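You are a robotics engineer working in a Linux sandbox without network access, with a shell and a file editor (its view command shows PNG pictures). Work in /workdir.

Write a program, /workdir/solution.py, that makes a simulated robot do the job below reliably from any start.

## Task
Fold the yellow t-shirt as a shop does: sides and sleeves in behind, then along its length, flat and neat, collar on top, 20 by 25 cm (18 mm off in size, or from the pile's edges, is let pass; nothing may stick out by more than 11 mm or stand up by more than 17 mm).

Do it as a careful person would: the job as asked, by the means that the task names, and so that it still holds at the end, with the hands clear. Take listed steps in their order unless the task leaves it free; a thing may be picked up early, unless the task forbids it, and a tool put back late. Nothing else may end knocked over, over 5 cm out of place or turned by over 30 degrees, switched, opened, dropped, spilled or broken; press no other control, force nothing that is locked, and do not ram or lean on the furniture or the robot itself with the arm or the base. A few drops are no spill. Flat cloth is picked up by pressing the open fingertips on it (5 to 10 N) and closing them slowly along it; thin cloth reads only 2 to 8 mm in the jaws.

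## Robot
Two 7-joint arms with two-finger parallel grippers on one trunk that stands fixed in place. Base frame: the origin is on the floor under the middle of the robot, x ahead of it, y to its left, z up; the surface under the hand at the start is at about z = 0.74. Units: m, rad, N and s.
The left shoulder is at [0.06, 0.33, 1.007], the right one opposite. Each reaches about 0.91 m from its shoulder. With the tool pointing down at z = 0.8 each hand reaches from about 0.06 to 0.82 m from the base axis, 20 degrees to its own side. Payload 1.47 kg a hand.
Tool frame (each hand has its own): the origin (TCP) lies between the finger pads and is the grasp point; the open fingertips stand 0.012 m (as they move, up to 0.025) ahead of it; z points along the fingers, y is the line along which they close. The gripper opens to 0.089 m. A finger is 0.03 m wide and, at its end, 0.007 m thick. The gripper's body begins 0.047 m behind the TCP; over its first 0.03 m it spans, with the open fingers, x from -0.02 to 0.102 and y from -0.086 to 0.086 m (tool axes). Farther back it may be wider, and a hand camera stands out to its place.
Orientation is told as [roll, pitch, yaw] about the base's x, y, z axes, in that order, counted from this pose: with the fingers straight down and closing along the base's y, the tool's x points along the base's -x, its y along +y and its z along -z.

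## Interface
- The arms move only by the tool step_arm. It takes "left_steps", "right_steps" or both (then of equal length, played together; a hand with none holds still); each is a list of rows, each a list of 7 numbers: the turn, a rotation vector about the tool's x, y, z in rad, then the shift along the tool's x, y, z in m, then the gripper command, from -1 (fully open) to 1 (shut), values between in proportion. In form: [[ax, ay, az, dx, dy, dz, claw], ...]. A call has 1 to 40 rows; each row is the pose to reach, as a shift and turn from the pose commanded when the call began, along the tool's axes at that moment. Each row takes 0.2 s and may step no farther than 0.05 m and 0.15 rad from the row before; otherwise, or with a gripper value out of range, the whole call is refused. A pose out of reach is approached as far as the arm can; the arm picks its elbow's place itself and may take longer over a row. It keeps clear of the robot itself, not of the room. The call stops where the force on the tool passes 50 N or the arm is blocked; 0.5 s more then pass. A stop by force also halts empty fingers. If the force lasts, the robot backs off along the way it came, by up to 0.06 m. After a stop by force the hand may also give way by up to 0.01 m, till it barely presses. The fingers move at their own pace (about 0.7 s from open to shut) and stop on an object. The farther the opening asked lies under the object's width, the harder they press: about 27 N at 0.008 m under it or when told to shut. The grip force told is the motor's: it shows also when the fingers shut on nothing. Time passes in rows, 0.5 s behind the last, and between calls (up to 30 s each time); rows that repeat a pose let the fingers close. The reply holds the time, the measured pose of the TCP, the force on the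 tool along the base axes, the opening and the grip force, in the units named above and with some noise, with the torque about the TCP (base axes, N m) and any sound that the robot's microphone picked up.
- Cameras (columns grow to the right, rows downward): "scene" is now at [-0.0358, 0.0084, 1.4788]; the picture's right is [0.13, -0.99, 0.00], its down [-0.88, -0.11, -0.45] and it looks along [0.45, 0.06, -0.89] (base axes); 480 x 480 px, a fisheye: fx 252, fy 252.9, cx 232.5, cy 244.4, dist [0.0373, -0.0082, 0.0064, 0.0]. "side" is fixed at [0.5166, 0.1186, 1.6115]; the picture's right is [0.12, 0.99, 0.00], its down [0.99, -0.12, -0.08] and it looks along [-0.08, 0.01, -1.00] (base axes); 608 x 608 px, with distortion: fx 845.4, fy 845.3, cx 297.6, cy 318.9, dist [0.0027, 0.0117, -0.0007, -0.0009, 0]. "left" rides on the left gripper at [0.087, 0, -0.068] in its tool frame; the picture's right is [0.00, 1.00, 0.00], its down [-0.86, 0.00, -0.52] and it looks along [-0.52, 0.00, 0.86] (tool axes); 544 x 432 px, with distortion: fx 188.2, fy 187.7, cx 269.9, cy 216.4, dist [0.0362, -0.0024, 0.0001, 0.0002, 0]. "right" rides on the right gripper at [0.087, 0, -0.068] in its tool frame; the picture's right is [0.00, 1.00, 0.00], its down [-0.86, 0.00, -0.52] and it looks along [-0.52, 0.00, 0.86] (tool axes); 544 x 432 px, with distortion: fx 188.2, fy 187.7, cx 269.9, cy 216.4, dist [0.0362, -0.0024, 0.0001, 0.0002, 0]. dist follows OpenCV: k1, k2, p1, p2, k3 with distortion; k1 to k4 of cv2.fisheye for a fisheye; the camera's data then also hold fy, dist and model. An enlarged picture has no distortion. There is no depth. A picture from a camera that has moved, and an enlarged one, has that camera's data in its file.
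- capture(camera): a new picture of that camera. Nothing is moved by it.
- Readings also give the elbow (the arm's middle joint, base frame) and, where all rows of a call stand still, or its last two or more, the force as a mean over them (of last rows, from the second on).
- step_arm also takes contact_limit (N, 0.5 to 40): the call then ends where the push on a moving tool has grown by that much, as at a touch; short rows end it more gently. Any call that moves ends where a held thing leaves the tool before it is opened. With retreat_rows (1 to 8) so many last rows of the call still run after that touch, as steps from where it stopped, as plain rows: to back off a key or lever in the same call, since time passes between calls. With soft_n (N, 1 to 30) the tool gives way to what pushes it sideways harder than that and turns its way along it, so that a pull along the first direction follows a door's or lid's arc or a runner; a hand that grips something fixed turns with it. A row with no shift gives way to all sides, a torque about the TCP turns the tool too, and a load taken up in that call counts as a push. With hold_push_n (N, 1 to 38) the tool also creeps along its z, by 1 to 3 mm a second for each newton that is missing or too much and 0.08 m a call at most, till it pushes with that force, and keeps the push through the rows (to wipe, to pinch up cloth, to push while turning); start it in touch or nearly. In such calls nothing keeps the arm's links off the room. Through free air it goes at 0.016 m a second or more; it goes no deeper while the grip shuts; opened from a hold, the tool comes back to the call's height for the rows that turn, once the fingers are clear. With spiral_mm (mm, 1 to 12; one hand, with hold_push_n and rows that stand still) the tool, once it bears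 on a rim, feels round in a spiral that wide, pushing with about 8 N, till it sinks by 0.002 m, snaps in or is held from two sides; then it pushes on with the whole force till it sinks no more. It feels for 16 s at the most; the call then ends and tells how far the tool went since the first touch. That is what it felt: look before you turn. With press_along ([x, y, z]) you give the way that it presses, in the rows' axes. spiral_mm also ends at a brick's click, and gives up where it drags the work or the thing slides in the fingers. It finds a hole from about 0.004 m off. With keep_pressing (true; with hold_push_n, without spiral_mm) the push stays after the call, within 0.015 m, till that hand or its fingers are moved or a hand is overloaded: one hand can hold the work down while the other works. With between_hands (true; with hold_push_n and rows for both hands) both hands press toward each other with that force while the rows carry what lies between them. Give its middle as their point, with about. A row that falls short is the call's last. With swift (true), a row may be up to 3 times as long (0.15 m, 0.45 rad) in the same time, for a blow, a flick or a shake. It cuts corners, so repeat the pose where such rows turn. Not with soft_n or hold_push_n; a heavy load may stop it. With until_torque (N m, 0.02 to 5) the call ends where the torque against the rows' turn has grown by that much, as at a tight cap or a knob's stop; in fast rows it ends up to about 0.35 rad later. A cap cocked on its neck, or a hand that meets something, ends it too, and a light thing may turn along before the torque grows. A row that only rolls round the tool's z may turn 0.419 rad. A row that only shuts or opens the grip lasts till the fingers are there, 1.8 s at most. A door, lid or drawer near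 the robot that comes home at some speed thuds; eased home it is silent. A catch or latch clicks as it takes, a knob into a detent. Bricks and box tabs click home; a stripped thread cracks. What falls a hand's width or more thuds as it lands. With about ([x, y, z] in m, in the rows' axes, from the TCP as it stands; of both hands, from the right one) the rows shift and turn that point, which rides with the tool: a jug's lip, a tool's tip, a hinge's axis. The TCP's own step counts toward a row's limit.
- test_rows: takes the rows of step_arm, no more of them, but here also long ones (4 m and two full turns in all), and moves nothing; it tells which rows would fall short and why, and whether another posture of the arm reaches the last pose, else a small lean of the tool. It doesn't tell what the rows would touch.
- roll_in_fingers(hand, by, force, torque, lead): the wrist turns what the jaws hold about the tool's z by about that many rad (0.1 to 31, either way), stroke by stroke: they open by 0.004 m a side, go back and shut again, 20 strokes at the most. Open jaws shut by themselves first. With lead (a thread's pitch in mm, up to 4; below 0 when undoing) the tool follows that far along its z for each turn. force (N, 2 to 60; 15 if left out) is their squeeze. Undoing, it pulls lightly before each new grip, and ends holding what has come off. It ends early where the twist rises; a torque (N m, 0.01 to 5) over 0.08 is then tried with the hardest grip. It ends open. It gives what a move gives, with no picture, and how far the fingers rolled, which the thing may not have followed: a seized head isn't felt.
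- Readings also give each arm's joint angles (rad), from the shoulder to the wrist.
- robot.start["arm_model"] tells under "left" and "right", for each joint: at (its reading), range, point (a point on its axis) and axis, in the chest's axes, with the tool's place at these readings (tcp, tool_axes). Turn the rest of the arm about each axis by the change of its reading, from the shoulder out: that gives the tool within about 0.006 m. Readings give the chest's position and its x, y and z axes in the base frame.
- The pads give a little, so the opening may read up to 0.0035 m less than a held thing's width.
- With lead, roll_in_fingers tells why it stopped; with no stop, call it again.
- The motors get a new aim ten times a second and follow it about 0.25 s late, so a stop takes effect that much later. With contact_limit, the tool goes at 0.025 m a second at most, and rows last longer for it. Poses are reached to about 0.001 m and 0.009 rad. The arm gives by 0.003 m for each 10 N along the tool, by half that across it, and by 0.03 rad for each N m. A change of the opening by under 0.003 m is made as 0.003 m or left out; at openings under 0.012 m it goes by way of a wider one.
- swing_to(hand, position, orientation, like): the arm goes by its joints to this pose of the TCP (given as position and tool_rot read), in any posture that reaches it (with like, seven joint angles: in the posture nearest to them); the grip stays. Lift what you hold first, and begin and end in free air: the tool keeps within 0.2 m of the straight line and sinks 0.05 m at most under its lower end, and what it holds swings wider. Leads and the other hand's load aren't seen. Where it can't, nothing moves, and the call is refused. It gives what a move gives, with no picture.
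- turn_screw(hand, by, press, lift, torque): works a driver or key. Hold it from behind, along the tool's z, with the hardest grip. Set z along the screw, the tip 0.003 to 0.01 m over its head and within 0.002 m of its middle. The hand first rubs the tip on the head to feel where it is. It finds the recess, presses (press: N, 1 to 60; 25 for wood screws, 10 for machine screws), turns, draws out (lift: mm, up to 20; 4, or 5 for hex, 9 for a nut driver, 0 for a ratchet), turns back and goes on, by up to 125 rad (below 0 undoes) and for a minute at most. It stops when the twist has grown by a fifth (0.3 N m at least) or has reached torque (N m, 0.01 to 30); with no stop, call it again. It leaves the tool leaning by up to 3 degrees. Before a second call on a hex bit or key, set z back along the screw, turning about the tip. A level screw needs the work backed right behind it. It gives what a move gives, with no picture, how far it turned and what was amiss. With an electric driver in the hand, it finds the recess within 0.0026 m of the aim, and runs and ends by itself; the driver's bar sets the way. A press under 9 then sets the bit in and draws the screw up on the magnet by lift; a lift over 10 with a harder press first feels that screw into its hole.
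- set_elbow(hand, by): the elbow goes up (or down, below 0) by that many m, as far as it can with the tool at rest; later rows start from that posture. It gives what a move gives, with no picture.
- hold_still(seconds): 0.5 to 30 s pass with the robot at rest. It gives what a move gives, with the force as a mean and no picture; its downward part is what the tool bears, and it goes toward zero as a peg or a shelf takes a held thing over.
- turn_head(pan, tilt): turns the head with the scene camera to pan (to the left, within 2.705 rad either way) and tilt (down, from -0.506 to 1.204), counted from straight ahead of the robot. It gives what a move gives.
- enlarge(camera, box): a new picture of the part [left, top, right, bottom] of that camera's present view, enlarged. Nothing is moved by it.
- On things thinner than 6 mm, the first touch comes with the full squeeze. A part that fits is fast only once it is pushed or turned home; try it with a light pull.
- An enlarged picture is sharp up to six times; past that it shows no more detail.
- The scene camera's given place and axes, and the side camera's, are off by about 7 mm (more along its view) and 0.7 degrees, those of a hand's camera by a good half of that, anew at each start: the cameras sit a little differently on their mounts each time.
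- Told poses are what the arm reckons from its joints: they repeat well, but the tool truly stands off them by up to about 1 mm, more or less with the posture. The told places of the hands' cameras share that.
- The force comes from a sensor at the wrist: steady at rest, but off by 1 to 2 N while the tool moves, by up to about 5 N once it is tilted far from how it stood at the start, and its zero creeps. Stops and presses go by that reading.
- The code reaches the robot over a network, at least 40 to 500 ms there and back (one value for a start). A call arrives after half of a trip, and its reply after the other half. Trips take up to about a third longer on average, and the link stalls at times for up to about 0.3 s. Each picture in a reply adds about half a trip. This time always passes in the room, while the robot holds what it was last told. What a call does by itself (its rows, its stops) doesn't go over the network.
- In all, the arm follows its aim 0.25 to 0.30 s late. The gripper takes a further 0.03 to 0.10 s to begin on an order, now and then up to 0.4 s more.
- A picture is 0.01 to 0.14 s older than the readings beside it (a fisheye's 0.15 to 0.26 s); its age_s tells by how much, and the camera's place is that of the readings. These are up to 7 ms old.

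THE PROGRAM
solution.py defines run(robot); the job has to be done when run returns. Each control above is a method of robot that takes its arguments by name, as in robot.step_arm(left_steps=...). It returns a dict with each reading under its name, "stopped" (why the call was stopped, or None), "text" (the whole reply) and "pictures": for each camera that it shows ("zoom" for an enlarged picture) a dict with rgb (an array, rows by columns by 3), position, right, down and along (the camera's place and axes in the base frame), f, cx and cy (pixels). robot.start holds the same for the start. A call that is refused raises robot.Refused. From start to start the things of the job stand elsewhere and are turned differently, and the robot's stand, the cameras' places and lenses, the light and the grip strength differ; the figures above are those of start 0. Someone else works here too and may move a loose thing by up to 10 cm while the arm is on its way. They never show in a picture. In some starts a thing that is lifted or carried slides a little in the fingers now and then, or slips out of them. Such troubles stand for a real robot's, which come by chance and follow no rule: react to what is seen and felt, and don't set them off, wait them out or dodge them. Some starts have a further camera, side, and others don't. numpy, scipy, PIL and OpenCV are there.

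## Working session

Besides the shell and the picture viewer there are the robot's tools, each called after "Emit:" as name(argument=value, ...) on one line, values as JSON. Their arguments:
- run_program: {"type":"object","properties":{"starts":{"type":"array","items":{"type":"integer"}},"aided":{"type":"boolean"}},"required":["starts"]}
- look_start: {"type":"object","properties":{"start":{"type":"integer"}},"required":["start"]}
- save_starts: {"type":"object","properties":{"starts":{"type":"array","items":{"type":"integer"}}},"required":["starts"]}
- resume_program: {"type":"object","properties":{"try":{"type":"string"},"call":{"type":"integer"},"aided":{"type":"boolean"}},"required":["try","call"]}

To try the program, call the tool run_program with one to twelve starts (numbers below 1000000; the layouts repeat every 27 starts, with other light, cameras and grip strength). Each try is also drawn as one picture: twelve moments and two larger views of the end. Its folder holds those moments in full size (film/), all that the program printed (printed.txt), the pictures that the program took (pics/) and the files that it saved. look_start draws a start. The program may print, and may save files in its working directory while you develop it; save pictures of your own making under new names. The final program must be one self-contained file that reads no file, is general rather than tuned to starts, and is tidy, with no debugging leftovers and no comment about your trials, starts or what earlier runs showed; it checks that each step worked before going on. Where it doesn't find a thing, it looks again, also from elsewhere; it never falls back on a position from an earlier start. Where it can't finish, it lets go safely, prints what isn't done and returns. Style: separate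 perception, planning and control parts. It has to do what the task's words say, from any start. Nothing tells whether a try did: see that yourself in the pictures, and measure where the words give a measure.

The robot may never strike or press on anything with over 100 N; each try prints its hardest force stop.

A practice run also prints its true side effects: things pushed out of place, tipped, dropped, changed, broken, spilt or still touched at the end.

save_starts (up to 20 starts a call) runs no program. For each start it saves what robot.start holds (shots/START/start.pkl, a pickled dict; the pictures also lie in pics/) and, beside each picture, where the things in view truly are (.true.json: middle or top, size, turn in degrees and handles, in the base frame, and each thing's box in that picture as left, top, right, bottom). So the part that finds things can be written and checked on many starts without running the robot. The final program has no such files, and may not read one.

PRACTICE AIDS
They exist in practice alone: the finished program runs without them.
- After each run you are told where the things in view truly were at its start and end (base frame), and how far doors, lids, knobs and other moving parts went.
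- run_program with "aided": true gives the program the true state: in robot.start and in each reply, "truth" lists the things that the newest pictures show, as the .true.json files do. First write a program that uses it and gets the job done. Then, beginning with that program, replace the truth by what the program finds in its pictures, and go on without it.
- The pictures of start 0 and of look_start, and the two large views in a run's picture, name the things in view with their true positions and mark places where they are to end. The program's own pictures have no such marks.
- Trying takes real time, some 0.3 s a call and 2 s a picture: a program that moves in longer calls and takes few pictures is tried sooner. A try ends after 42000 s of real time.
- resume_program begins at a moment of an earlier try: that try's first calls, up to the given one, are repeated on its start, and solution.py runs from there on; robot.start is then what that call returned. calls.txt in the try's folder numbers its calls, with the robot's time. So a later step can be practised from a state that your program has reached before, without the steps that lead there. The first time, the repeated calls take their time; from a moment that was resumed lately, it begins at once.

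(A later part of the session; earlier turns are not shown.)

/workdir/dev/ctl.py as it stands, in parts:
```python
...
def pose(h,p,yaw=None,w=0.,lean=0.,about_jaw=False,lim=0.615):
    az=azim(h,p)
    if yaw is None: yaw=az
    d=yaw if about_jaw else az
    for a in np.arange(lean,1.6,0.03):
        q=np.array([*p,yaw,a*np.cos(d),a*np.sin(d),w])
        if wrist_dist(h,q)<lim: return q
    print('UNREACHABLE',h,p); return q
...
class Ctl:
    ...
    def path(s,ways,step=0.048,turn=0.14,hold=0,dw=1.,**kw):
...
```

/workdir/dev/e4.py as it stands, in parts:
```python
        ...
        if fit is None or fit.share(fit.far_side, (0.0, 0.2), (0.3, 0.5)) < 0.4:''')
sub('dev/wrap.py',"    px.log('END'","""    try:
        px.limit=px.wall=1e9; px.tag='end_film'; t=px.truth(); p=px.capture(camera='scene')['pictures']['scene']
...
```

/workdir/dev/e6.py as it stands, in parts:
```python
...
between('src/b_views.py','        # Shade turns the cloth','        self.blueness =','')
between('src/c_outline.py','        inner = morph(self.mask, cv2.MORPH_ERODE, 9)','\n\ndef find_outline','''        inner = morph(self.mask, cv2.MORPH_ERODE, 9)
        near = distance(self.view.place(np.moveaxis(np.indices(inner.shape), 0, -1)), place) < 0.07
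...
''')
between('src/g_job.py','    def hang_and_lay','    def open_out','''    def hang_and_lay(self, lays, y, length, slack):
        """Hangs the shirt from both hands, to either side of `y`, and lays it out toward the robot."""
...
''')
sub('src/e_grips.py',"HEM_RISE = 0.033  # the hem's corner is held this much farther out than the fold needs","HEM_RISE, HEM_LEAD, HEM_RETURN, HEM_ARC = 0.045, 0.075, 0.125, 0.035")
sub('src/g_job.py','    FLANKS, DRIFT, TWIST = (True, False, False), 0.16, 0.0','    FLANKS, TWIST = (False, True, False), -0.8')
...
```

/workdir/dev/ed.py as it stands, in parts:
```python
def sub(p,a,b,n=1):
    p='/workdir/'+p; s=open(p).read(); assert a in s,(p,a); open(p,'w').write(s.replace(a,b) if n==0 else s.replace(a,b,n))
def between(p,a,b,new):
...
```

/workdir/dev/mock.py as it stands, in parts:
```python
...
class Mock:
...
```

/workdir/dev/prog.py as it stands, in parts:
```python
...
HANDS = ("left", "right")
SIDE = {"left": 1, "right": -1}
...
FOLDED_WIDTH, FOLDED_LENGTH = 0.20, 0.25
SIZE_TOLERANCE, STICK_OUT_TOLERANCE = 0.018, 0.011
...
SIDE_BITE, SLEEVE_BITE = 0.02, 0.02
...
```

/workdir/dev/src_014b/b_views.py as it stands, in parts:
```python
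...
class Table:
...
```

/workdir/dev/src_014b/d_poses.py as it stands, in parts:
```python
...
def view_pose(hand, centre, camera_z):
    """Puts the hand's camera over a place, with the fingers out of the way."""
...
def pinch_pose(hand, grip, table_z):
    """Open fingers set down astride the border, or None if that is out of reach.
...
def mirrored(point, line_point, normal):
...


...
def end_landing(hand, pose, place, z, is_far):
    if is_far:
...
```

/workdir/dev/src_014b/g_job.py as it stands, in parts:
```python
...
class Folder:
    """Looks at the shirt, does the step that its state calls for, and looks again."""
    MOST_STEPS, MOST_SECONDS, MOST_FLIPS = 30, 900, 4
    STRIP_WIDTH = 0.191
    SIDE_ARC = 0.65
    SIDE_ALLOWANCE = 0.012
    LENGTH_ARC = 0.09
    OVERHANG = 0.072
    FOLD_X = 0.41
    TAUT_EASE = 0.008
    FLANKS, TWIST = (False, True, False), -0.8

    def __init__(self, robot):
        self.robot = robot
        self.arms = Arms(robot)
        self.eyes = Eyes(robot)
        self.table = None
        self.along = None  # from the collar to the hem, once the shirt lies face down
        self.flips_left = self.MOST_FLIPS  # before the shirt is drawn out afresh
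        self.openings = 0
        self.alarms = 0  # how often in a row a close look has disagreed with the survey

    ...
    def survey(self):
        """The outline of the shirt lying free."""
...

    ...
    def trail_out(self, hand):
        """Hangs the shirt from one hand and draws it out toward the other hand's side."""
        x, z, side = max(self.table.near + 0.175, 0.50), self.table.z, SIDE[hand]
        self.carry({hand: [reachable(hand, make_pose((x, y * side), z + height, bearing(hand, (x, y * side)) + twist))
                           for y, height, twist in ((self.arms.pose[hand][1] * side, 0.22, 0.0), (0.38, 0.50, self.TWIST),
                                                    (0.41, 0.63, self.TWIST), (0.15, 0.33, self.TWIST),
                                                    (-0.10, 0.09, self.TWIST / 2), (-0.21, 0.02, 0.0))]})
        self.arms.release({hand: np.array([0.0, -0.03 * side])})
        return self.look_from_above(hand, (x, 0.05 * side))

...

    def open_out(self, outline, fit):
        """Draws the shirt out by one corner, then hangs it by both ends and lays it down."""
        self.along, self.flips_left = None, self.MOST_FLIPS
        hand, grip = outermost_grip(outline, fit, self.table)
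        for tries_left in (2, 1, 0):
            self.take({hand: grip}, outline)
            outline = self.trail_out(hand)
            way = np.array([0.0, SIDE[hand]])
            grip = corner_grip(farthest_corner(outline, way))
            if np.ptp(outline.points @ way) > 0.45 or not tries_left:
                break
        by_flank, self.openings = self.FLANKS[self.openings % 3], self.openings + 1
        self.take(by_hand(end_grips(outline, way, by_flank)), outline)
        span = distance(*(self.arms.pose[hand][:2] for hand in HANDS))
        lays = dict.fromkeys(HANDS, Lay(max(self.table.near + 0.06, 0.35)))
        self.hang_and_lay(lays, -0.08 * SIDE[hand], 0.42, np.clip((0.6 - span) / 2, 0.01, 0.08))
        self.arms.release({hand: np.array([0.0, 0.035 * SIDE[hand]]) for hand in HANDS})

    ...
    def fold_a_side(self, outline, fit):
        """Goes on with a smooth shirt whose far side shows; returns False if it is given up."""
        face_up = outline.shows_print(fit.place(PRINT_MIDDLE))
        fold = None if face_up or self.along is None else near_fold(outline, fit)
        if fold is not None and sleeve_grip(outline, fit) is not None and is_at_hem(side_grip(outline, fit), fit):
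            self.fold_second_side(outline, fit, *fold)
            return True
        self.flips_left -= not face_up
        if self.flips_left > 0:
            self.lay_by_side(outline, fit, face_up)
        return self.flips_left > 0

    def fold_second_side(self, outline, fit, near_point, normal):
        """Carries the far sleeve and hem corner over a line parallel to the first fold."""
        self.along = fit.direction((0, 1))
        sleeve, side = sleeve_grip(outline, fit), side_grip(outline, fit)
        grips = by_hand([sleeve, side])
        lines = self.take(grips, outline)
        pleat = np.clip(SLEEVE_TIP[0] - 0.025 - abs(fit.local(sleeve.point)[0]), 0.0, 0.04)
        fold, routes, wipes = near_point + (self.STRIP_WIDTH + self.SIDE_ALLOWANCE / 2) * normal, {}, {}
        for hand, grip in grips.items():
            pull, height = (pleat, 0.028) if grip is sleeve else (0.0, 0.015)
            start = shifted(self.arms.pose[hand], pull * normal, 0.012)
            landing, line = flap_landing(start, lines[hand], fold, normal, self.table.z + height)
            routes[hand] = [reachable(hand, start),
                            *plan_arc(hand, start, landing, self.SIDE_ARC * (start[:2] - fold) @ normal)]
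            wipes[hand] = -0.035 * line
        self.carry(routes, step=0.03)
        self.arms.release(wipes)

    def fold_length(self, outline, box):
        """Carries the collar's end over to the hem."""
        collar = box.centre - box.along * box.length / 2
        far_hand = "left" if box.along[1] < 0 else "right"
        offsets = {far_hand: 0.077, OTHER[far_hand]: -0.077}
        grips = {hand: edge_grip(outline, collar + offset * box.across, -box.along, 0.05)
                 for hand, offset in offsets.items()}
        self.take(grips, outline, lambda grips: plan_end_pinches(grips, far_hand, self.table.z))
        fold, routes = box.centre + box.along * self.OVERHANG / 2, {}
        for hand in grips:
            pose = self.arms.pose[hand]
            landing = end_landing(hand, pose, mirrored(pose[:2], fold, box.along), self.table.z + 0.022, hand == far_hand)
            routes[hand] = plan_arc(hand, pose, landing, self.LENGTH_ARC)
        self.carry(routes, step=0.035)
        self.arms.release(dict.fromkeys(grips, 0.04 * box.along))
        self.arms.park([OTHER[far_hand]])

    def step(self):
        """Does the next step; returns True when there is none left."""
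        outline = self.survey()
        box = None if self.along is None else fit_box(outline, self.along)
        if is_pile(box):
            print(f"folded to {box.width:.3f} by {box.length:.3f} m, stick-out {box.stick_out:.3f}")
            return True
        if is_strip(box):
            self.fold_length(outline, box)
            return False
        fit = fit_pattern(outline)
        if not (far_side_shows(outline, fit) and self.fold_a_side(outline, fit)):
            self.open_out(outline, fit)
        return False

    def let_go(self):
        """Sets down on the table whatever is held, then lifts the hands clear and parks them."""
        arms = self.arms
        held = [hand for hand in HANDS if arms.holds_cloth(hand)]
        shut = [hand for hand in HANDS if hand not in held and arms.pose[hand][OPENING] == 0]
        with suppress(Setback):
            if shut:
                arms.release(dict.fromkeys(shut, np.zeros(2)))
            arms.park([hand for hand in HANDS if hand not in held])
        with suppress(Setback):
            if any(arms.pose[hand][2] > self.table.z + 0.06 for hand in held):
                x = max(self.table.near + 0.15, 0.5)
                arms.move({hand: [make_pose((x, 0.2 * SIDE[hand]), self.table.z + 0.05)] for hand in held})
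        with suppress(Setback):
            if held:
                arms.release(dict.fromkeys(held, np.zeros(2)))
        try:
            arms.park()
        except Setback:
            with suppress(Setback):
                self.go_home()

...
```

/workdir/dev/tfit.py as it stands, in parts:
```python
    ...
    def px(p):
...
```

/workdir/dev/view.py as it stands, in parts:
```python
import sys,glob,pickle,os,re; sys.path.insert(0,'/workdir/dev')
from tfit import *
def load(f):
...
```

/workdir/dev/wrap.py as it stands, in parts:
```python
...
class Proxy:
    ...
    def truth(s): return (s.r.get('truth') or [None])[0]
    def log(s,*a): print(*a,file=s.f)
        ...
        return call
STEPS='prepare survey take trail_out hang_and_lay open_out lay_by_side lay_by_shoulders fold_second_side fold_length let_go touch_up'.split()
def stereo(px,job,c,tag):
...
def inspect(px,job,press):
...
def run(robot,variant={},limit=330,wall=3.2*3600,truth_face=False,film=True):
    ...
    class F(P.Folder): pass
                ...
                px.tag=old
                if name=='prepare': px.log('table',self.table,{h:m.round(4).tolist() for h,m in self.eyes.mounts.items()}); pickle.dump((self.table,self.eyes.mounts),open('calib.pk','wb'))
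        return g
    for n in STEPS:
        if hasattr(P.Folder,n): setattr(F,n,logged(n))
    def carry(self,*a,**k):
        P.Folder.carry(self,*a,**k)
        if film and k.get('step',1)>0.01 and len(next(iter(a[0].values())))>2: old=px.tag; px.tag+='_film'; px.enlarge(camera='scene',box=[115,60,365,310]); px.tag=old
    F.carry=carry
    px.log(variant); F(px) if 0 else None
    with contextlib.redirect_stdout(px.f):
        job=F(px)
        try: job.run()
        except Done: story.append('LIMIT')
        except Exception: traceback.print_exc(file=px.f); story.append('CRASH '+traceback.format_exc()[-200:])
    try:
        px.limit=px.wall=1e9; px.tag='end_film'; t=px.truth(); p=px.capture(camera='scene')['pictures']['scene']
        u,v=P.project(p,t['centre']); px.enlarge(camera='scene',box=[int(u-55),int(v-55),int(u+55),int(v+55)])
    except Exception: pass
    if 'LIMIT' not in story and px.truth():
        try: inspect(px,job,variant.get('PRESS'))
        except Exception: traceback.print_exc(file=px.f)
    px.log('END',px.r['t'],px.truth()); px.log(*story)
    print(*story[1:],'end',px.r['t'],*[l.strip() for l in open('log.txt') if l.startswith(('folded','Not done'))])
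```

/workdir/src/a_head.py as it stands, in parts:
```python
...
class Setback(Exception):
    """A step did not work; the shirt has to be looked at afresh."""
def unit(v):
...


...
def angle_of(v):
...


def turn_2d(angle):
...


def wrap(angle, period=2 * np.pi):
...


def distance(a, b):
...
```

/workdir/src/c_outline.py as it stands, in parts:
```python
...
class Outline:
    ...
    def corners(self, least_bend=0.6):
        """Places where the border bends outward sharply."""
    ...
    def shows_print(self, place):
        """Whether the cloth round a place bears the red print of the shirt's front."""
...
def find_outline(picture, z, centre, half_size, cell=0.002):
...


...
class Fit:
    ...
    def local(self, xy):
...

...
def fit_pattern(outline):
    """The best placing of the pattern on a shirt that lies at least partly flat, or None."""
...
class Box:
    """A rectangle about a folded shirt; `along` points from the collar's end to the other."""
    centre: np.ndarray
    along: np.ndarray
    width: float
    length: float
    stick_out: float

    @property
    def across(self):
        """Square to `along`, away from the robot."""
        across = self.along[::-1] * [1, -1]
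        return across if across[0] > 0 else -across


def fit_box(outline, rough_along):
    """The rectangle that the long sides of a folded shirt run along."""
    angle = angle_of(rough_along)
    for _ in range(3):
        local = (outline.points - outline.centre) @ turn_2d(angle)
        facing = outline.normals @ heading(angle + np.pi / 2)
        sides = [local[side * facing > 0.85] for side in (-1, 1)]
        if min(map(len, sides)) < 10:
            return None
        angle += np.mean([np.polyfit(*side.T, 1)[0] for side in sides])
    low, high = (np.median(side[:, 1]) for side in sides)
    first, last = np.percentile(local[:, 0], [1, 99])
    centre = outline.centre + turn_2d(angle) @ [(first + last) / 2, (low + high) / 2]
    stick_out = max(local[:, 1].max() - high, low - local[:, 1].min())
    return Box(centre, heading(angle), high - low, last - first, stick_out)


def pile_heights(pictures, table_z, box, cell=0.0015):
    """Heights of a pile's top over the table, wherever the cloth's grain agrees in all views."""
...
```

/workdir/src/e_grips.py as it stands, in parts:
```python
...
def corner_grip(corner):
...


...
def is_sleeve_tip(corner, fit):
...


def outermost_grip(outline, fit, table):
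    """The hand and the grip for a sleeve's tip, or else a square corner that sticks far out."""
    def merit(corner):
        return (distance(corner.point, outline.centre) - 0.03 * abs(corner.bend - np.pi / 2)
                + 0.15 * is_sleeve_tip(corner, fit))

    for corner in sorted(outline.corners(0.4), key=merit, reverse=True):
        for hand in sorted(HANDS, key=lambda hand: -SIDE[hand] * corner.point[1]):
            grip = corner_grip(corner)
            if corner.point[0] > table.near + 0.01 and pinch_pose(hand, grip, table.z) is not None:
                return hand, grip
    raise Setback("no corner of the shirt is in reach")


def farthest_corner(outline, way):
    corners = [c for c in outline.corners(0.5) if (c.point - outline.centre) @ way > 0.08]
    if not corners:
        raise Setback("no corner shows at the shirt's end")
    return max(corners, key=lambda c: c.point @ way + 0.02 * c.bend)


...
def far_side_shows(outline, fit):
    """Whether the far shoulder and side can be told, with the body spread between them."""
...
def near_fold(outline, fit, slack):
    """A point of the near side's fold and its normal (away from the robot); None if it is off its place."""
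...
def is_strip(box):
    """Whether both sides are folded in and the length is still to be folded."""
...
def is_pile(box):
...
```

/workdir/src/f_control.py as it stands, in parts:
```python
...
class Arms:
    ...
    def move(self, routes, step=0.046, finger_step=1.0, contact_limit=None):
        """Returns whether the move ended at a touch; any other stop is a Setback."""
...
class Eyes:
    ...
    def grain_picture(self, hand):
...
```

```bash
cd /workdir; cat > /tmp/e2.py <<'EOF'
import sys; sys.path.insert(0,'/workdir/dev')
from ed import *
g='src/g_job.py'
between(g,'    MOST_STEPS, MOST_SECONDS','    def __init__','''    MOST_STEPS, MOST_FLIPS = 45, 4
    MOST_SECONDS, LAST_FRESH_START = 1000, 620
    FOLD_X = 0.41  # where the held side of the shirt is laid down
    TAUT_EASE = 0.005
    TRAIL_TWIST = -0.8
    STRIP_WIDTH, SIDE_ARC = 0.194, 0.65
    SLEEVE_EXTRA = 0.005
    OVERHANG, LENGTH_ARC = 0.056, 0.08
    SPREAD = 0.0

''')
sub(g,'self.TWIST','self.TRAIL_TWIST',0)
sub(g,'by_flank, self.openings = self.FLANKS[self.openings % 3], self.openings + 1','by_flank, self.openings = self.openings % 3 == 1, self.openings + 1')
sub(g,'''    def open_out(self, outline, fit):
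        """Draws the shirt out by one corner, then hangs it by both ends and lays it down."""
        self.along, self.flips_left = None, self.MOST_FLIPS
        hand, grip = outermost_grip(outline, fit, self.table)
''','''    def open_out(self, outline, hand, grip):
        """Draws the shirt out by one corner, then hangs it by both ends and lays it down."""
        self.along, self.flips_left = None, self.MOST_FLIPS
''')
sub(g,'fold = None if face_up or self.along is None else near_fold(outline, fit)','''slack = 0.019 if self.flips_left > 2 else 0.03
        fold = None if face_up or self.along is None else near_fold(outline, fit, slack)''')
sub(g,'''        fold, routes, wipes = near_point + (self.STRIP_WIDTH + self.SIDE_ALLOWANCE / 2) * normal, {}, {}
        for hand, grip in grips.items():
            pull, height = (pleat, 0.028) if grip is sleeve else (0.0, 0.015)
''','''        routes, wipes = {}, {}
        for hand, grip in grips.items():
            pull, height, extra = (pleat, 0.028, self.SLEEVE_EXTRA) if grip is sleeve else (0.0, 0.015, 0.0)
            fold = near_point + (self.STRIP_WIDTH + extra) * normal
''')
sub(g,'''            landing = end_landing(hand, pose, mirrored(pose[:2], fold, box.along), self.table.z + 0.022, hand == far_hand)
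''','''            place = mirrored(pose[:2], fold, box.along) + self.SPREAD * np.sign(offsets[hand]) * box.across
            landing = end_landing(hand, pose, place, self.table.z + 0.022, hand == far_hand)
''')
between(g,'    def step(self):','    def let_go','''    def inspect(self, outline, box):
        """What is amiss with the folded pile, in words."""
        hand, pictures = "left" if box.centre[1] > 0 else "right", []
        for offset in ((0.04, 0.05), (0.04, -0.05), (-0.03, 0.0)):
            self.arms.move({hand: [view_pose(hand, box.centre + offset, self.table.z + 0.33)]})
            pictures.append(self.eyes.grain_picture(hand))
        return pile_faults(outline, box, pile_heights(pictures, self.table.z, box))

    def step(self):
        """Does the next step; returns True when there is none left."""
        outline = self.survey()
        box = None if self.along is None else fit_box(outline, self.along)
        if is_pile(box):
            faults = self.inspect(outline, box)
            print(f"Folded to {box.width:.3f} by {box.length:.3f} m.", *(f"Not done: {fault}." for fault in faults))
            if not faults or self.arms.reading["t"] > self.LAST_FRESH_START:
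                return True
            print("Starting afresh.")
            self.open_out(outline, *collar_end_grip(outline, box, self.table))
        elif is_strip(box):
            self.fold_length(outline, box)
        else:
            fit = fit_pattern(outline)
            if not (far_side_shows(outline, fit) and self.fold_a_side(outline, fit)):
                self.open_out(outline, *outermost_grip(outline, fit, self.table))
        return False

''')
e='src/e_grips.py'
between(e,'def outermost_grip','def farthest_corner','''def best_corner_grip(outline, table, merit):
    """The hand and the grip for the best of the corners that are in reach."""
    for corner in sorted(outline.corners(0.4), key=merit, reverse=True):
        for hand in sorted(HANDS, key=lambda hand: -SIDE[hand] * corner.point[1]):
            grip = corner_grip(corner)
            if corner.point[0] > table.near + 0.01 and pinch_pose(hand, grip, table.z) is not None:
                return hand, grip
    raise Setback("no corner of the shirt is in reach")


def outermost_grip(outline, fit, table):
    """For a sleeve's tip, or else a square corner that sticks far out."""
    return best_corner_grip(outline, table, lambda corner: (
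        distance(corner.point, outline.centre) - 0.03 * abs(corner.bend - np.pi / 2)
        + 0.15 * is_sleeve_tip(corner, fit)))


REOPEN_ACROSS = 0.5


def collar_end_grip(outline, box, table):
    """For the corner of a pile by which it comes undone."""
    return best_corner_grip(outline, table, lambda corner: corner.point @ (REOPEN_ACROSS * box.across - box.along))


''')
open('/workdir/'+e,'a').write('''

def pile_faults(outline, box, heights):
    """In what a pile misses the task's measures, with a little to spare for errors of sight."""
    size_off = max(abs(box.width - FOLDED_WIDTH), abs(box.length - FOLDED_LENGTH))
    stand_up = np.percentile(heights, 99.9) - np.median(heights) if len(heights) > 2000 else 0.0
    print(f"  stick {box.stick_out:.4f} heights {len(heights)} {np.percentile(heights, [10, 50, 99, 99.9, 100]).round(4)}")
    checks = {"the pile's size is off": size_off > SIZE_TOLERANCE - 0.004,
              "something sticks out": box.stick_out > STICK_OUT_TOLERANCE - 0.001,
              "something stands up": stand_up > STAND_UP_TOLERANCE - 0.001,
              "the front is not on top": not outline.shows_print(box.centre + 0.03 * box.along)}
    return [fault for fault, found in checks.items() if found]
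''')
w='dev/wrap.py'
sub(w,"let_go touch_up'","let_go inspect'")
sub(w,"    F.carry=carry\n","""    F.carry=carry
    judged=F.inspect
    def forced(self,*a):
        faults=judged(self,*a); px.log('FAULTS',faults); n=sum(s.startswith('inspect') for s in story); story[-1]+='('+','.join(f.split()[-2] for f in faults)+')'
        return faults or ['forced']*(n<=variant.get('FORCE',0))
    F.inspect=forced
""")
sub(w,"    if 'LIMIT' not in story and px.truth():","    if 0:")
sub(w,"('folded','Not done')","('Folded','Not done')")
EOF
python /tmp/e2.py; python dev/build.py; cd dev; cat > t22.py <<'EOF'
from view import *
# print test on the piles of earlier runs
for r in sorted(glob.glob('/workdir/runs/01[34]_start*')):
    fs=sorted(glob.glob(r+'/*survey_zoom.pkl'))
    if not fs: continue
    d=load(fs[-1]); t=d['truth']
    if t['lies_open']>0.35: continue
    o=find_outline(d['pic'],0.745,np.array(t['centre'][:2]),0.42); al=unit(np.array(t['centre'][:2])-t['neck'][:2]); b=fit_box(o,al)
    if not is_pile(b): continue
    loc=(o.points-b.centre)@turn_2d(angle_of(b.along)); hem=(np.array(t['own_corners'])[:2,:2]-b.centre)@b.along+b.length/2
    print(r[-11:],'%.3f %.3f out %.3f overall %.3f'%(b.width,b.length,b.stick_out,np.ptp(loc[:,1])),o.shows_print(b.centre+0.03*b.along),'hem gap',hem.round(3),collar_end_grip(o,b,Table(0.3,1.0))[1].point-b.centre)
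EOF
python t22.py
```

```text
13_start120 0.225 0.237 out 0.006 overall 0.235 True hem gap [0.019 0.032] [0.09759104 0.09393667]
013_start54 0.200 0.241 out 0.006 overall 0.210 True hem gap [0.032 0.04 ] [0.09099808 0.11081424]
013_start58 0.213 0.248 out 0.002 overall 0.217 True hem gap [0.042 0.05 ] [0.1023653  0.11630999]
014_start63 0.202 0.257 out 0.005 overall 0.210 True hem gap [0.053 0.057] [0.0945157 0.1117771]
014_start64 0.201 0.255 out 0.003 overall 0.206 True hem gap [0.037 0.051] [ 0.06641726 -0.1238293 ]
014_start65 0.208 0.251 out 0.014 overall 0.225 True hem gap [0.045 0.058] [0.09452878 0.11765713]
014_start67 0.199 0.262 out 0.005 overall 0.206 True hem gap [0.07 0.06] [0.0910903  0.11238725]
014_start69 0.195 0.266 out 0.006 overall 0.205 True hem gap [0.072 0.064] [0.0636951  0.12976697]
014_start70 0.212 0.257 out 0.007 overall 0.227 True hem gap [0.074 0.053] [0.07562431 0.12201796]
014_start71 0.214 0.256 out 0.011 overall 0.227 True hem gap [0.067 0.058] [0.08058495 0.12240399]
014_start72 0.204 0.248 out 0.009 overall 0.217 True hem gap [0.059 0.043] [0.09560885 0.11255821]
014_start73 0.202 0.252 out 0.006 overall 0.211 True hem gap [0.053 0.05 ] [0.0917164  0.10532684]
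014_start74 0.205 0.261 out 0.004 overall 0.211 True hem gap [0.066 0.061] [0.08672573 0.12173555]
014_start93 0.201 0.265 out 0.005 overall 0.209 True hem gap [0.076 0.066] [0.0607752  0.12754294]
```

```bash
cd /workdir; cat > /tmp/e3.py <<'EOF'
import sys; sys.path.insert(0,'/workdir/dev')
from ed import *
c='src/c_outline.py'
sub(c,'    stick_out: float\n','    stick_out: float\n    overall_width: float\n')
sub(c,'last - first, stick_out)','last - first, stick_out, np.ptp(local[:, 1]))')
sub('src/e_grips.py','''    size_off = max(abs(box.width - FOLDED_WIDTH), abs(box.length - FOLDED_LENGTH))
''','''    size_off = max(abs(box.width - FOLDED_WIDTH), abs(box.length - FOLDED_LENGTH),
                   box.overall_width - FOLDED_WIDTH - 0.007)
''')
EOF
python /tmp/e3.py; python dev/build.py; cd dev; N=8 VAR="dict(FORCE=1)" timeout 550 ./mm.sh 1 2; cat tmock.py | head -30
```

```text
2: open_out@42 flip@91 first@121 flip@151 first@181 flip@211 first@245 open_out@275 flip@326 LIMIT end 332.0
1: open_out@41 first@90 flip@120 first@151 flip@180 first@211 flip@241 first@271 open_out@301 LIMIT end 331.2
import sys,os,shutil; sys.path.insert(0,'/workdir/dev')
from mock import *
import wrap
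k=int(sys.argv[1]); flat=eval(sys.argv[2]); var=eval(sys.argv[3]) if len(sys.argv)>3 else {}
d=f'/tmp/m_start{k}'; shutil.rmtree(d,ignore_errors=True); os.makedirs(d); os.chdir(d); m=Mock(k,flat); wrap.run(m,var,limit=float(os.environ.get('LIM',330)))
T,M=pickle.load(open('calib.pk','rb')); print('near',round(m.near,3),'clear',round(m.clear,3),'calib err',[(M[h]-m.err[h]).round(4).tolist() for h in M],T.z,'calls',m.calls)
print(*m.warn[::max(1,len(m.warn)//8)],sep='\n'); os.system('grep -E "^Setback|Error|line" log.txt | head -12')
```

```bash
cd /workdir/dev; cat > /tmp/t.py <<'EOF'
import sys,os,shutil; sys.path.insert(0,'/workdir/dev')
from mock import *
import wrap, prog as P
nf=P.near_fold; P.near_fold=lambda o,f,s:nf(o,f,0.045)
k=int(sys.argv[1]); d=f'/tmp/m_start{k}'; shutil.rmtree(d,ignore_errors=True); os.makedirs(d); os.chdir(d); m=Mock(k,None); wrap.run(m,dict(FORCE=1),limit=300)
print(*m.warn[:6],sep='\n'); os.system('grep -E "^Setback|Error|line|stick|FAULTS" log.txt | head -12')
EOF
(timeout 500 python /tmp/t.py 1 & timeout 500 python /tmp/t.py 12; wait) 2>&1 | cut -c1-250
```

```text
open_out@41 first@90 second_side@120 open_out@146 flip@197 first@227 second_side@257 length@284 LIMIT end 303.0
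131 right err 0.000 jump 0.09 q [-0.3  0.1  0.8  2.7  0.4  0.1 -2.2] at [ 0.45 -0.14  0.79]
131 right err 0.000 jump 0.09 q [-0.3  0.1  0.7  2.7  0.3  0.  -2.2] at [ 0.45 -0.14  0.77]
133 right err 0.000 jump 0.08 q [-0.3  0.1  0.8  2.7  0.4  0.  -2.2] at [ 0.44 -0.14  0.77]
133 right err 0.000 jump 0.09 q [-0.4  0.1  0.9  2.7  0.5  0.  -2.3] at [ 0.44 -0.15  0.77]
133 left err 0.000 jump 0.02 q [ 1.   0.4 -0.5  2.3  0.7  0.1 -1.9] at [0.55 0.16 0.76]
133 right err 0.000 jump 0.10 q [-0.5  0.1  1.   2.7  0.6  0.  -2.4] at [ 0.43 -0.15  0.77]
  stick 0.0160 heights 13958 [0.003  0.006  0.0255 0.0465 0.0465]
FAULTS ["the pile's size is off", 'something sticks out', 'something stands up']
Folded to 0.239 by 0.228 m. Not done: the pile's size is off. Not done: something sticks out. Not done: something stands up.
prepare@0 open_out@42 open_out@90 first@140 flip@170 first@200 second_side@229 length@255 inspect@287(is,sticks,stands) open_out@293 LIMIT
open_out@42 open_out@90 first@140 flip@170 first@200 second_side@229 length@255 inspect@287(is,sticks,stands) open_out@293 LIMIT end 301.0 Folded to 0.239 by 0.228 m. Not done: the pile's size is off. Not done: something sticks out. Not done: somethi
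269 arms gap 0.018 [array([ 0.63, -0.07,  0.84]), array([ 0.47, -0.06,  0.84])]
270 arms gap 0.013 [array([ 0.63, -0.1 ,  0.84]), array([ 0.47, -0.08,  0.83])]
270 arms gap 0.007 [array([ 0.63, -0.12,  0.82]), array([ 0.47, -0.1 ,  0.82])]
270 arms gap 0.001 [array([ 0.63, -0.14,  0.81]), array([ 0.47, -0.12,  0.81])]
270 arms gap -0.003 [array([ 0.63, -0.16,  0.78]), array([ 0.47, -0.13,  0.78])]
272 arms gap -0.003 [array([ 0.63, -0.17,  0.78]), array([ 0.47, -0.14,  0.78])]
```

```bash
cd /workdir; cp -r src dev/src_015; cat > solution.py <<'EOF'
import sys,os
sys.path.insert(0,'/workdir/dev')
import wrap
def run(robot):
    k=int(os.getcwd().split('start')[-1])-75
    v=dict(FORCE=1,SPREAD=(0.0,0.005)[k%2],LENGTH_ARC=(0.08,0.06)[k//2%2],SIDE_BITE=(0.026,0.026,0.034)[k%3],REOPEN_ACROSS=(0.5,-0.5)[k//6%2])
    wrap.run(robot,v,limit=470,wall=4.2*3600)
EOF
```

```text
(no output)
```

Emit:
run_program(starts=[75,76,77,78,79,80,81,82,83,84,85,86], aided=true)

```text
start 75: the program ran to its end; ended at 431 s after 231 calls; force stops 0; side effects: none; picture: runs/015_start75/film.png
truly, at the start (base frame, m): yellow t-shirt middle [0.509, 0.091, 0.766], its own corners (two of the hem, then the upper outer ends) [[0.451, 0.078, 0.746], [0.485, 0.12, 0.742], [0.514, 0.057, 0.741], [0.532, 0.236, 0.747]], the middle of its top edge [0.555, 0.123, 0.742], 20% lying open
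truly, at the end (base frame, m): yellow t-shirt middle [0.483, 0.071, 0.753], its own corners (two of the hem, then the upper outer ends) [[0.468, 0.151, 0.747], [0.543, 0.167, 0.749], [0.445, 0.07, 0.749], [0.488, 0.102, 0.756]], the middle of its top edge [0.488, 0.198, 0.742], 28% lying open
open_out@40 flip@90 first@122 second_side@155 length@184 inspect@213(is,sticks) open_out@219 flip@298 first@329 second_side@363 length@388 inspect@420() end 430.0 Folded to 0.206 by 0.253 m. Not done: the pile's size is off. Not done: something sticks out. Folded to 0.205 by 0.253 m.

start 76: the program ran to its end; ended at 471 s after 251 calls; force stops 0; side effects: none; picture: runs/015_start76/film.png
truly, at the start (base frame, m): yellow t-shirt middle [0.549, 0.141, 0.766], its own corners (two of the hem, then the upper outer ends) [[0.498, 0.11, 0.746], [0.517, 0.16, 0.742], [0.564, 0.109, 0.741], [0.526, 0.285, 0.747]], the middle of its top edge [0.583, 0.185, 0.742], 20% lying open
truly, at the end (base frame, m): yellow t-shirt middle [0.502, -0.086, 0.76], its own corners (two of the hem, then the upper outer ends) [[0.547, -0.082, 0.745], [0.538, 0.096, 0.751], [0.453, 0.087, 0.741], [0.542, -0.068, 0.775]], the middle of its top edge [0.504, -0.057, 0.742], 28% lying open
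open_out@40 flip@91 first@122 second_side@155 length@179 let_go@184 length@193 inspect@221(stands) open_out@226 open_out@301 first@354 second_side@387 length@411 inspect@441(is,sticks,stands) open_out@447 LIMIT end 470.8 Folded to 0.212 by 0.254 m. Not done: something stands up. Folded to 0.205 by 0.243 m. Not done: the pile's size is off. Not done: something sticks out. Not done: something stands up.

start 77: the program ran to its end; ended at 473 s after 259 calls; force stops 0; side effects: school tee is still touched; picture: runs/015_start77/film.png
truly, at the start (base frame, m): yellow t-shirt middle [0.491, -0.022, 0.766], its own corners (two of the hem, then the upper outer ends) [[0.443, -0.056, 0.746], [0.458, -0.005, 0.742], [0.508, -0.052, 0.741], [0.458, 0.12, 0.747]], the middle of its top edge [0.522, 0.024, 0.742], 20% lying open
truly, at the end (base frame, m): yellow t-shirt middle [0.808, -0.095, 1.072], its own corners (two of the hem, then the upper outer ends) [[0.82, 0.137, 1.004], [0.827, 0.143, 1.169], [0.848, -0.239, 1.081], [0.755, -0.136, 0.854]], the middle of its top edge [0.785, -0.294, 1.084], 19% lying open
open_out@39 flip@94 first@125 second_side@156 length@185 inspect@213() open_out@217 first@293 flip@325 first@359 flip@390 first@423 first@457 LIMIT end 472.4 Folded to 0.196 by 0.242 m. Not done: forced.

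start 78: the program ran to its end; ended at 474 s after 219 calls; force stops 0; side effects: school tee is still touched; picture: runs/015_start78/film.png
truly, at the start (base frame, m): yellow t-shirt middle [0.548, 0.163, 0.766], its own corners (two of the hem, then the upper outer ends) [[0.49, 0.149, 0.746], [0.524, 0.191, 0.742], [0.553, 0.129, 0.741], [0.57, 0.308, 0.747]], the middle of its top edge [0.594, 0.195, 0.742], 20% lying open
truly, at the end (base frame, m): yellow t-shirt middle [0.512, -0.102, 0.746], its own corners (two of the hem, then the upper outer ends) [[0.668, 0.115, 0.745], [0.748, -0.182, 0.753], [0.525, -0.238, 0.76], [0.46, 0.1, 0.751]], the middle of its top edge [0.457, -0.163, 0.746], 70% lying open
open_out@49 flip@104 first@141 second_side@178 length@212 inspect@244() open_out@251 open_out@368 first@427 open_out@463 LIMIT end 472.1 Folded to 0.207 by 0.250 m. Not done: forced.

start 79: the program ran to its end; ended at 471 s after 265 calls; force stops 0; side effects: school tee is still touched; picture: runs/015_start79/film.png
truly, at the start (base frame, m): yellow t-shirt middle [0.531, -0.013, 0.766], its own corners (two of the hem, then the upper outer ends) [[0.472, -0.019, 0.746], [0.511, 0.018, 0.742], [0.531, -0.048, 0.741], [0.573, 0.127, 0.747]], the middle of its top edge [0.581, 0.012, 0.742], 20% lying open
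truly, at the end (base frame, m): yellow t-shirt middle [0.483, -0.057, 0.758], its own corners (two of the hem, then the upper outer ends) [[0.559, -0.095, 0.749], [0.503, -0.249, 0.742], [0.53, -0.242, 0.745], [0.505, 0.213, 0.766]], the middle of its top edge [0.559, -0.035, 0.742], 36% lying open
open_out@37 flip@86 first@114 second_side@145 length@173 inspect@200() open_out@206 first@279 flip@308 first@338 second_side@372 length@395 inspect@426(stands) open_out@432 LIMIT end 470.7 Folded to 0.204 by 0.247 m. Not done: forced. Folded to 0.201 by 0.243 m. Not done: something stands up.

start 80: the program ran to its end; ended at 471 s after 269 calls; force stops 0; side effects: school tee is still touched; picture: runs/015_start80/film.png
truly, at the start (base frame, m): yellow t-shirt middle [0.521, 0.274, 0.766], its own corners (two of the hem, then the upper outer ends) [[0.461, 0.275, 0.746], [0.504, 0.307, 0.742], [0.517, 0.239, 0.741], [0.579, 0.408, 0.747]], the middle of its top edge [0.573, 0.293, 0.742], 20% lying open
truly, at the end (base frame, m): yellow t-shirt middle [0.506, -0.108, 0.746], its own corners (two of the hem, then the upper outer ends) [[0.464, 0.142, 0.752], [0.635, 0.146, 0.742], [0.734, -0.222, 0.741], [0.494, -0.21, 0.746]], the middle of its top edge [0.474, -0.32, 0.742], 73% lying open
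open_out@38 flip@90 first@122 flip@151 first@182 second_side@213 length@237 inspect@267() open_out@271 first@347 let_go@356 first@370 flip@403 first@434 second_side@465 LIMIT end 470.7 Folded to 0.205 by 0.244 m. Not done: forced.

start 81: the program ran to its end; ended at 472 s after 247 calls; force stops 0; side effects: none; picture: runs/015_start81/film.png
truly, at the start (base frame, m): yellow t-shirt middle [0.606, 0.206, 0.766], its own corners (two of the hem, then the upper outer ends) [[0.546, 0.207, 0.746], [0.589, 0.239, 0.742], [0.602, 0.171, 0.741], [0.664, 0.34, 0.747]], the middle of its top edge [0.658, 0.225, 0.742], 20% lying open
truly, at the end (base frame, m): yellow t-shirt middle [0.497, -0.066, 0.75], its own corners (two of the hem, then the upper outer ends) [[0.478, -0.342, 0.746], [0.586, -0.149, 0.747], [0.513, 0.231, 0.755], [0.531, -0.244, 0.743]], the middle of its top edge [0.402, -0.006, 0.742], 44% lying open
open_out@39 flip@89 first@122 second_side@153 length@182 inspect@210() open_out@217 open_out@293 open_out@344 open_out@396 open_out@447 LIMIT end 471.4 Folded to 0.206 by 0.250 m. Not done: forced.

start 82: the program ran to its end; ended at 472 s after 231 calls; force stops 0; side effects: none; picture: runs/015_start82/film.png
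truly, at the start (base frame, m): yellow t-shirt middle [0.552, 0.119, 0.766], its own corners (two of the hem, then the upper outer ends) [[0.5, 0.088, 0.746], [0.52, 0.138, 0.742], [0.566, 0.087, 0.741], [0.53, 0.263, 0.747]], the middle of its top edge [0.586, 0.162, 0.742], 20% lying open
truly, at the end (base frame, m): yellow t-shirt middle [0.491, 0.078, 0.753], its own corners (two of the hem, then the upper outer ends) [[0.463, 0.175, 0.745], [0.559, 0.187, 0.748], [0.471, 0.054, 0.745], [0.504, 0.093, 0.76]], the middle of its top edge [0.5, 0.198, 0.742], 27% lying open
open_out@46 flip@100 first@134 second_side@168 length@202 inspect@235() open_out@242 open_out@324 first@378 second_side@414 length@443 LIMIT end 470.9 Folded to 0.207 by 0.241 m. Not done: forced.

start 83: the program ran to its end; ended at 473 s after 253 calls; force stops 0; side effects: none; picture: runs/015_start83/film.png
truly, at the start (base frame, m): yellow t-shirt middle [0.584, -0.057, 0.766], its own corners (two of the hem, then the upper outer ends) [[0.525, -0.065, 0.746], [0.562, -0.027, 0.742], [0.585, -0.092, 0.741], [0.619, 0.085, 0.747]], the middle of its top edge [0.632, -0.03, 0.742], 20% lying open
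truly, at the end (base frame, m): yellow t-shirt middle [0.524, 0.027, 0.747], its own corners (two of the hem, then the upper outer ends) [[0.469, -0.224, 0.752], [0.654, -0.218, 0.745], [0.712, 0.092, 0.741], [0.488, 0.138, 0.745]], the middle of its top edge [0.494, 0.228, 0.742], 70% lying open
open_out@42 flip@94 first@126 flip@158 first@192 flip@224 first@258 second_side@292 length@320 inspect@348(stands) open_out@355 flip@440 LIMIT end 472.7 Folded to 0.204 by 0.254 m. Not done: something stands up.

start 84: the program ran to its end; ended at 453 s after 239 calls; force stops 0; side effects: none; picture: runs/015_start84/film.png
truly, at the start (base frame, m): yellow t-shirt middle [0.654, 0.162, 0.766], its own corners (two of the hem, then the upper outer ends) [[0.612, 0.121, 0.746], [0.619, 0.174, 0.742], [0.676, 0.135, 0.741], [0.6, 0.298, 0.747]], the middle of its top edge [0.678, 0.213, 0.742], 20% lying open
truly, at the end (base frame, m): yellow t-shirt middle [0.493, -0.063, 0.754], its own corners (two of the hem, then the upper outer ends) [[0.531, -0.137, 0.75], [0.477, -0.154, 0.754], [0.513, -0.082, 0.771], [0.476, -0.08, 0.753]], the middle of its top edge [0.497, -0.189, 0.742], 27% lying open
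open_out@40 flip@90 first@122 second_side@155 length@183 inspect@212() open_out@219 open_out@296 first@348 second_side@382 length@411 inspect@443() end 452.6 Folded to 0.208 by 0.247 m. Not done: forced. Folded to 0.195 by 0.252 m.

start 85: the program ran to its end; ended at 472 s after 244 calls; force stops 0; side effects: none; picture: runs/015_start85/film.png
truly, at the start (base frame, m): yellow t-shirt middle [0.483, 0.094, 0.766], its own corners (two of the hem, then the upper outer ends) [[0.425, 0.079, 0.746], [0.457, 0.122, 0.742], [0.488, 0.06, 0.741], [0.501, 0.239, 0.747]], the middle of its top edge [0.528, 0.127, 0.742], 21% lying open
truly, at the end (base frame, m): yellow t-shirt middle [0.49, 0.07, 0.754], its own corners (two of the hem, then the upper outer ends) [[0.46, 0.16, 0.746], [0.538, 0.168, 0.748], [0.466, 0.062, 0.745], [0.502, 0.091, 0.76]], the middle of its top edge [0.499, 0.189, 0.746], 27% lying open
open_out@41 flip@95 first@129 flip@161 first@194 second_side@226 length@255 inspect@288() open_out@294 first@377 second_side@410 length@436 inspect@469 LIMIT end 470.9 Folded to 0.211 by 0.242 m. Not done: forced.

start 86: the program ran to its end; ended at 471 s after 240 calls; force stops 0; side effects: none; picture: runs/015_start86/film.png
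truly, at the start (base frame, m): yellow t-shirt middle [0.55, -0.12, 0.766], its own corners (two of the hem, then the upper outer ends) [[0.498, -0.149, 0.746], [0.52, -0.1, 0.742], [0.564, -0.153, 0.741], [0.535, 0.025, 0.747]], the middle of its top edge [0.587, -0.078, 0.742], 21% lying open
truly, at the end (base frame, m): yellow t-shirt middle [0.51, -0.057, 0.756], its own corners (two of the hem, then the upper outer ends) [[0.502, -0.2, 0.758], [0.439, -0.177, 0.765], [0.545, -0.048, 0.759], [0.506, -0.023, 0.756]], the middle of its top edge [0.519, -0.137, 0.75], 28% lying open
open_out@42 flip@97 first@132 second_side@164 length@190 let_go@195 length@206 inspect@234() open_out@240 open_out@322 first@374 second_side@406 length@432 let_go@447 inspect@466 LIMIT end 470.5 Folded to 0.209 by 0.241 m. Not done: forced.
```

```bash
cd /workdir/runs; for r in 015_start*; do echo "== $r $(head -1 $r/log.txt)"; grep -hE '^(  stick|FAULTS|Setback|Folded|inspect)' $r/log.txt | sed -E 's/^inspect t ([0-9.]+).* top ([0-9.]+).*/ t \1 top \2/' | cut -c1-130 | grep -v FAULTS; done
```

```text
== 015_start75 {'FORCE': 1, 'SPREAD': 0.0, 'LENGTH_ARC': 0.08, 'SIDE_BITE': 0.026, 'REOPEN_ACROSS': 0.5}
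 t 212.6 top 0.782
  stick 0.0163 heights 18497 [0.018  0.024  0.0345 0.036  0.036 ]
Folded to 0.206 by 0.253 m. Not done: the pile's size is off. Not done: something sticks out.
 t 419.6 top 0.78
  stick 0.0051 heights 18577 [0.0165 0.024  0.0345 0.036  0.036 ]
Folded to 0.205 by 0.253 m.
== 015_start76 {'FORCE': 1, 'SPREAD': 0.005, 'LENGTH_ARC': 0.08, 'SIDE_BITE': 0.026, 'REOPEN_ACROSS': 0.5}
Setback: an arm fell short of its pose
 t 221.0 top 0.778
  stick 0.0039 heights 19173 [0.018  0.024  0.0315 0.0735 0.0735]
Folded to 0.212 by 0.254 m. Not done: something stands up.
 t 441.1 top 0.784
  stick 0.0143 heights 17975 [0.0165 0.0255 0.0375 0.0705 0.0735]
Folded to 0.205 by 0.243 m. Not done: the pile's size is off. Not done: something sticks out. Not done: something stands up.
== 015_start77 {'FORCE': 1, 'SPREAD': 0.0, 'LENGTH_ARC': 0.06, 'SIDE_BITE': 0.034, 'REOPEN_ACROSS': 0.5}
 t 212.8 top 0.778
  stick 0.0054 heights 17660 [0.0195 0.0255 0.0345 0.036  0.036 ]
Folded to 0.196 by 0.242 m. Not done: forced.
== 015_start78 {'FORCE': 1, 'SPREAD': 0.005, 'LENGTH_ARC': 0.06, 'SIDE_BITE': 0.026, 'REOPEN_ACROSS': 0.5}
 t 243.9 top 0.774
  stick 0.0088 heights 18708 [0.018 0.024 0.033 0.033 0.033]
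Folded to 0.207 by 0.250 m. Not done: forced.
== 015_start79 {'FORCE': 1, 'SPREAD': 0.0, 'LENGTH_ARC': 0.08, 'SIDE_BITE': 0.026, 'REOPEN_ACROSS': 0.5}
 t 200.4 top 0.776
  stick 0.0029 heights 18319 [0.018  0.0225 0.0315 0.033  0.033 ]
Folded to 0.204 by 0.247 m. Not done: forced.
 t 426.4 top 0.792
  stick 0.0054 heights 18041 [0.015  0.024  0.0465 0.048  0.048 ]
Folded to 0.201 by 0.243 m. Not done: something stands up.
== 015_start80 {'FORCE': 1, 'SPREAD': 0.005, 'LENGTH_ARC': 0.08, 'SIDE_BITE': 0.034, 'REOPEN_ACROSS': 0.5}
 t 266.6 top 0.783
  stick 0.0036 heights 18124 [0.009  0.0195 0.033  0.033  0.033 ]
Folded to 0.205 by 0.244 m. Not done: forced.
Setback: an arm fell short of its pose
== 015_start81 {'FORCE': 1, 'SPREAD': 0.0, 'LENGTH_ARC': 0.06, 'SIDE_BITE': 0.026, 'REOPEN_ACROSS': -0.5}
 t 209.8 top 0.783
  stick 0.0058 heights 18443 [0.018  0.0255 0.036  0.0405 0.0405]
Folded to 0.206 by 0.250 m. Not done: forced.
== 015_start82 {'FORCE': 1, 'SPREAD': 0.005, 'LENGTH_ARC': 0.06, 'SIDE_BITE': 0.026, 'REOPEN_ACROSS': -0.5}
 t 235.1 top 0.784
  stick 0.0021 heights 18378 [0.015  0.0255 0.0375 0.039  0.039 ]
Folded to 0.207 by 0.241 m. Not done: forced.
== 015_start83 {'FORCE': 1, 'SPREAD': 0.0, 'LENGTH_ARC': 0.08, 'SIDE_BITE': 0.034, 'REOPEN_ACROSS': -0.5}
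 t 348.3 top 0.795
  stick 0.0095 heights 18817 [0.0195 0.027  0.054  0.057  0.057 ]
Folded to 0.204 by 0.254 m. Not done: something stands up.
== 015_start84 {'FORCE': 1, 'SPREAD': 0.005, 'LENGTH_ARC': 0.08, 'SIDE_BITE': 0.026, 'REOPEN_ACROSS': -0.5}
 t 211.7 top 0.775
  stick 0.0034 heights 18896 [0.021  0.0255 0.0345 0.0345 0.0345]
Folded to 0.208 by 0.247 m. Not done: forced.
 t 442.6 top 0.78
  stick 0.0039 heights 17893 [0.0195 0.027  0.0375 0.039  0.039 ]
Folded to 0.195 by 0.252 m.
== 015_start85 {'FORCE': 1, 'SPREAD': 0.0, 'LENGTH_ARC': 0.06, 'SIDE_BITE': 0.026, 'REOPEN_ACROSS': -0.5}
 t 288.2 top 0.785
  stick 0.0033 heights 18405 [0.018  0.027  0.0405 0.042  0.042 ]
Folded to 0.211 by 0.242 m. Not done: forced.
 t 468.7 top 0.782
== 015_start86 {'FORCE': 1, 'SPREAD': 0.005, 'LENGTH_ARC': 0.06, 'SIDE_BITE': 0.034, 'REOPEN_ACROSS': -0.5}
Setback: an arm fell short of its pose
 t 233.8 top 0.781
  stick 0.0037 heights 17968 [0.0165 0.024  0.0375 0.039  0.039 ]
Folded to 0.209 by 0.241 m. Not done: forced.
Setback: the right hand holds no cloth
 t 466.5 top 0.796
```

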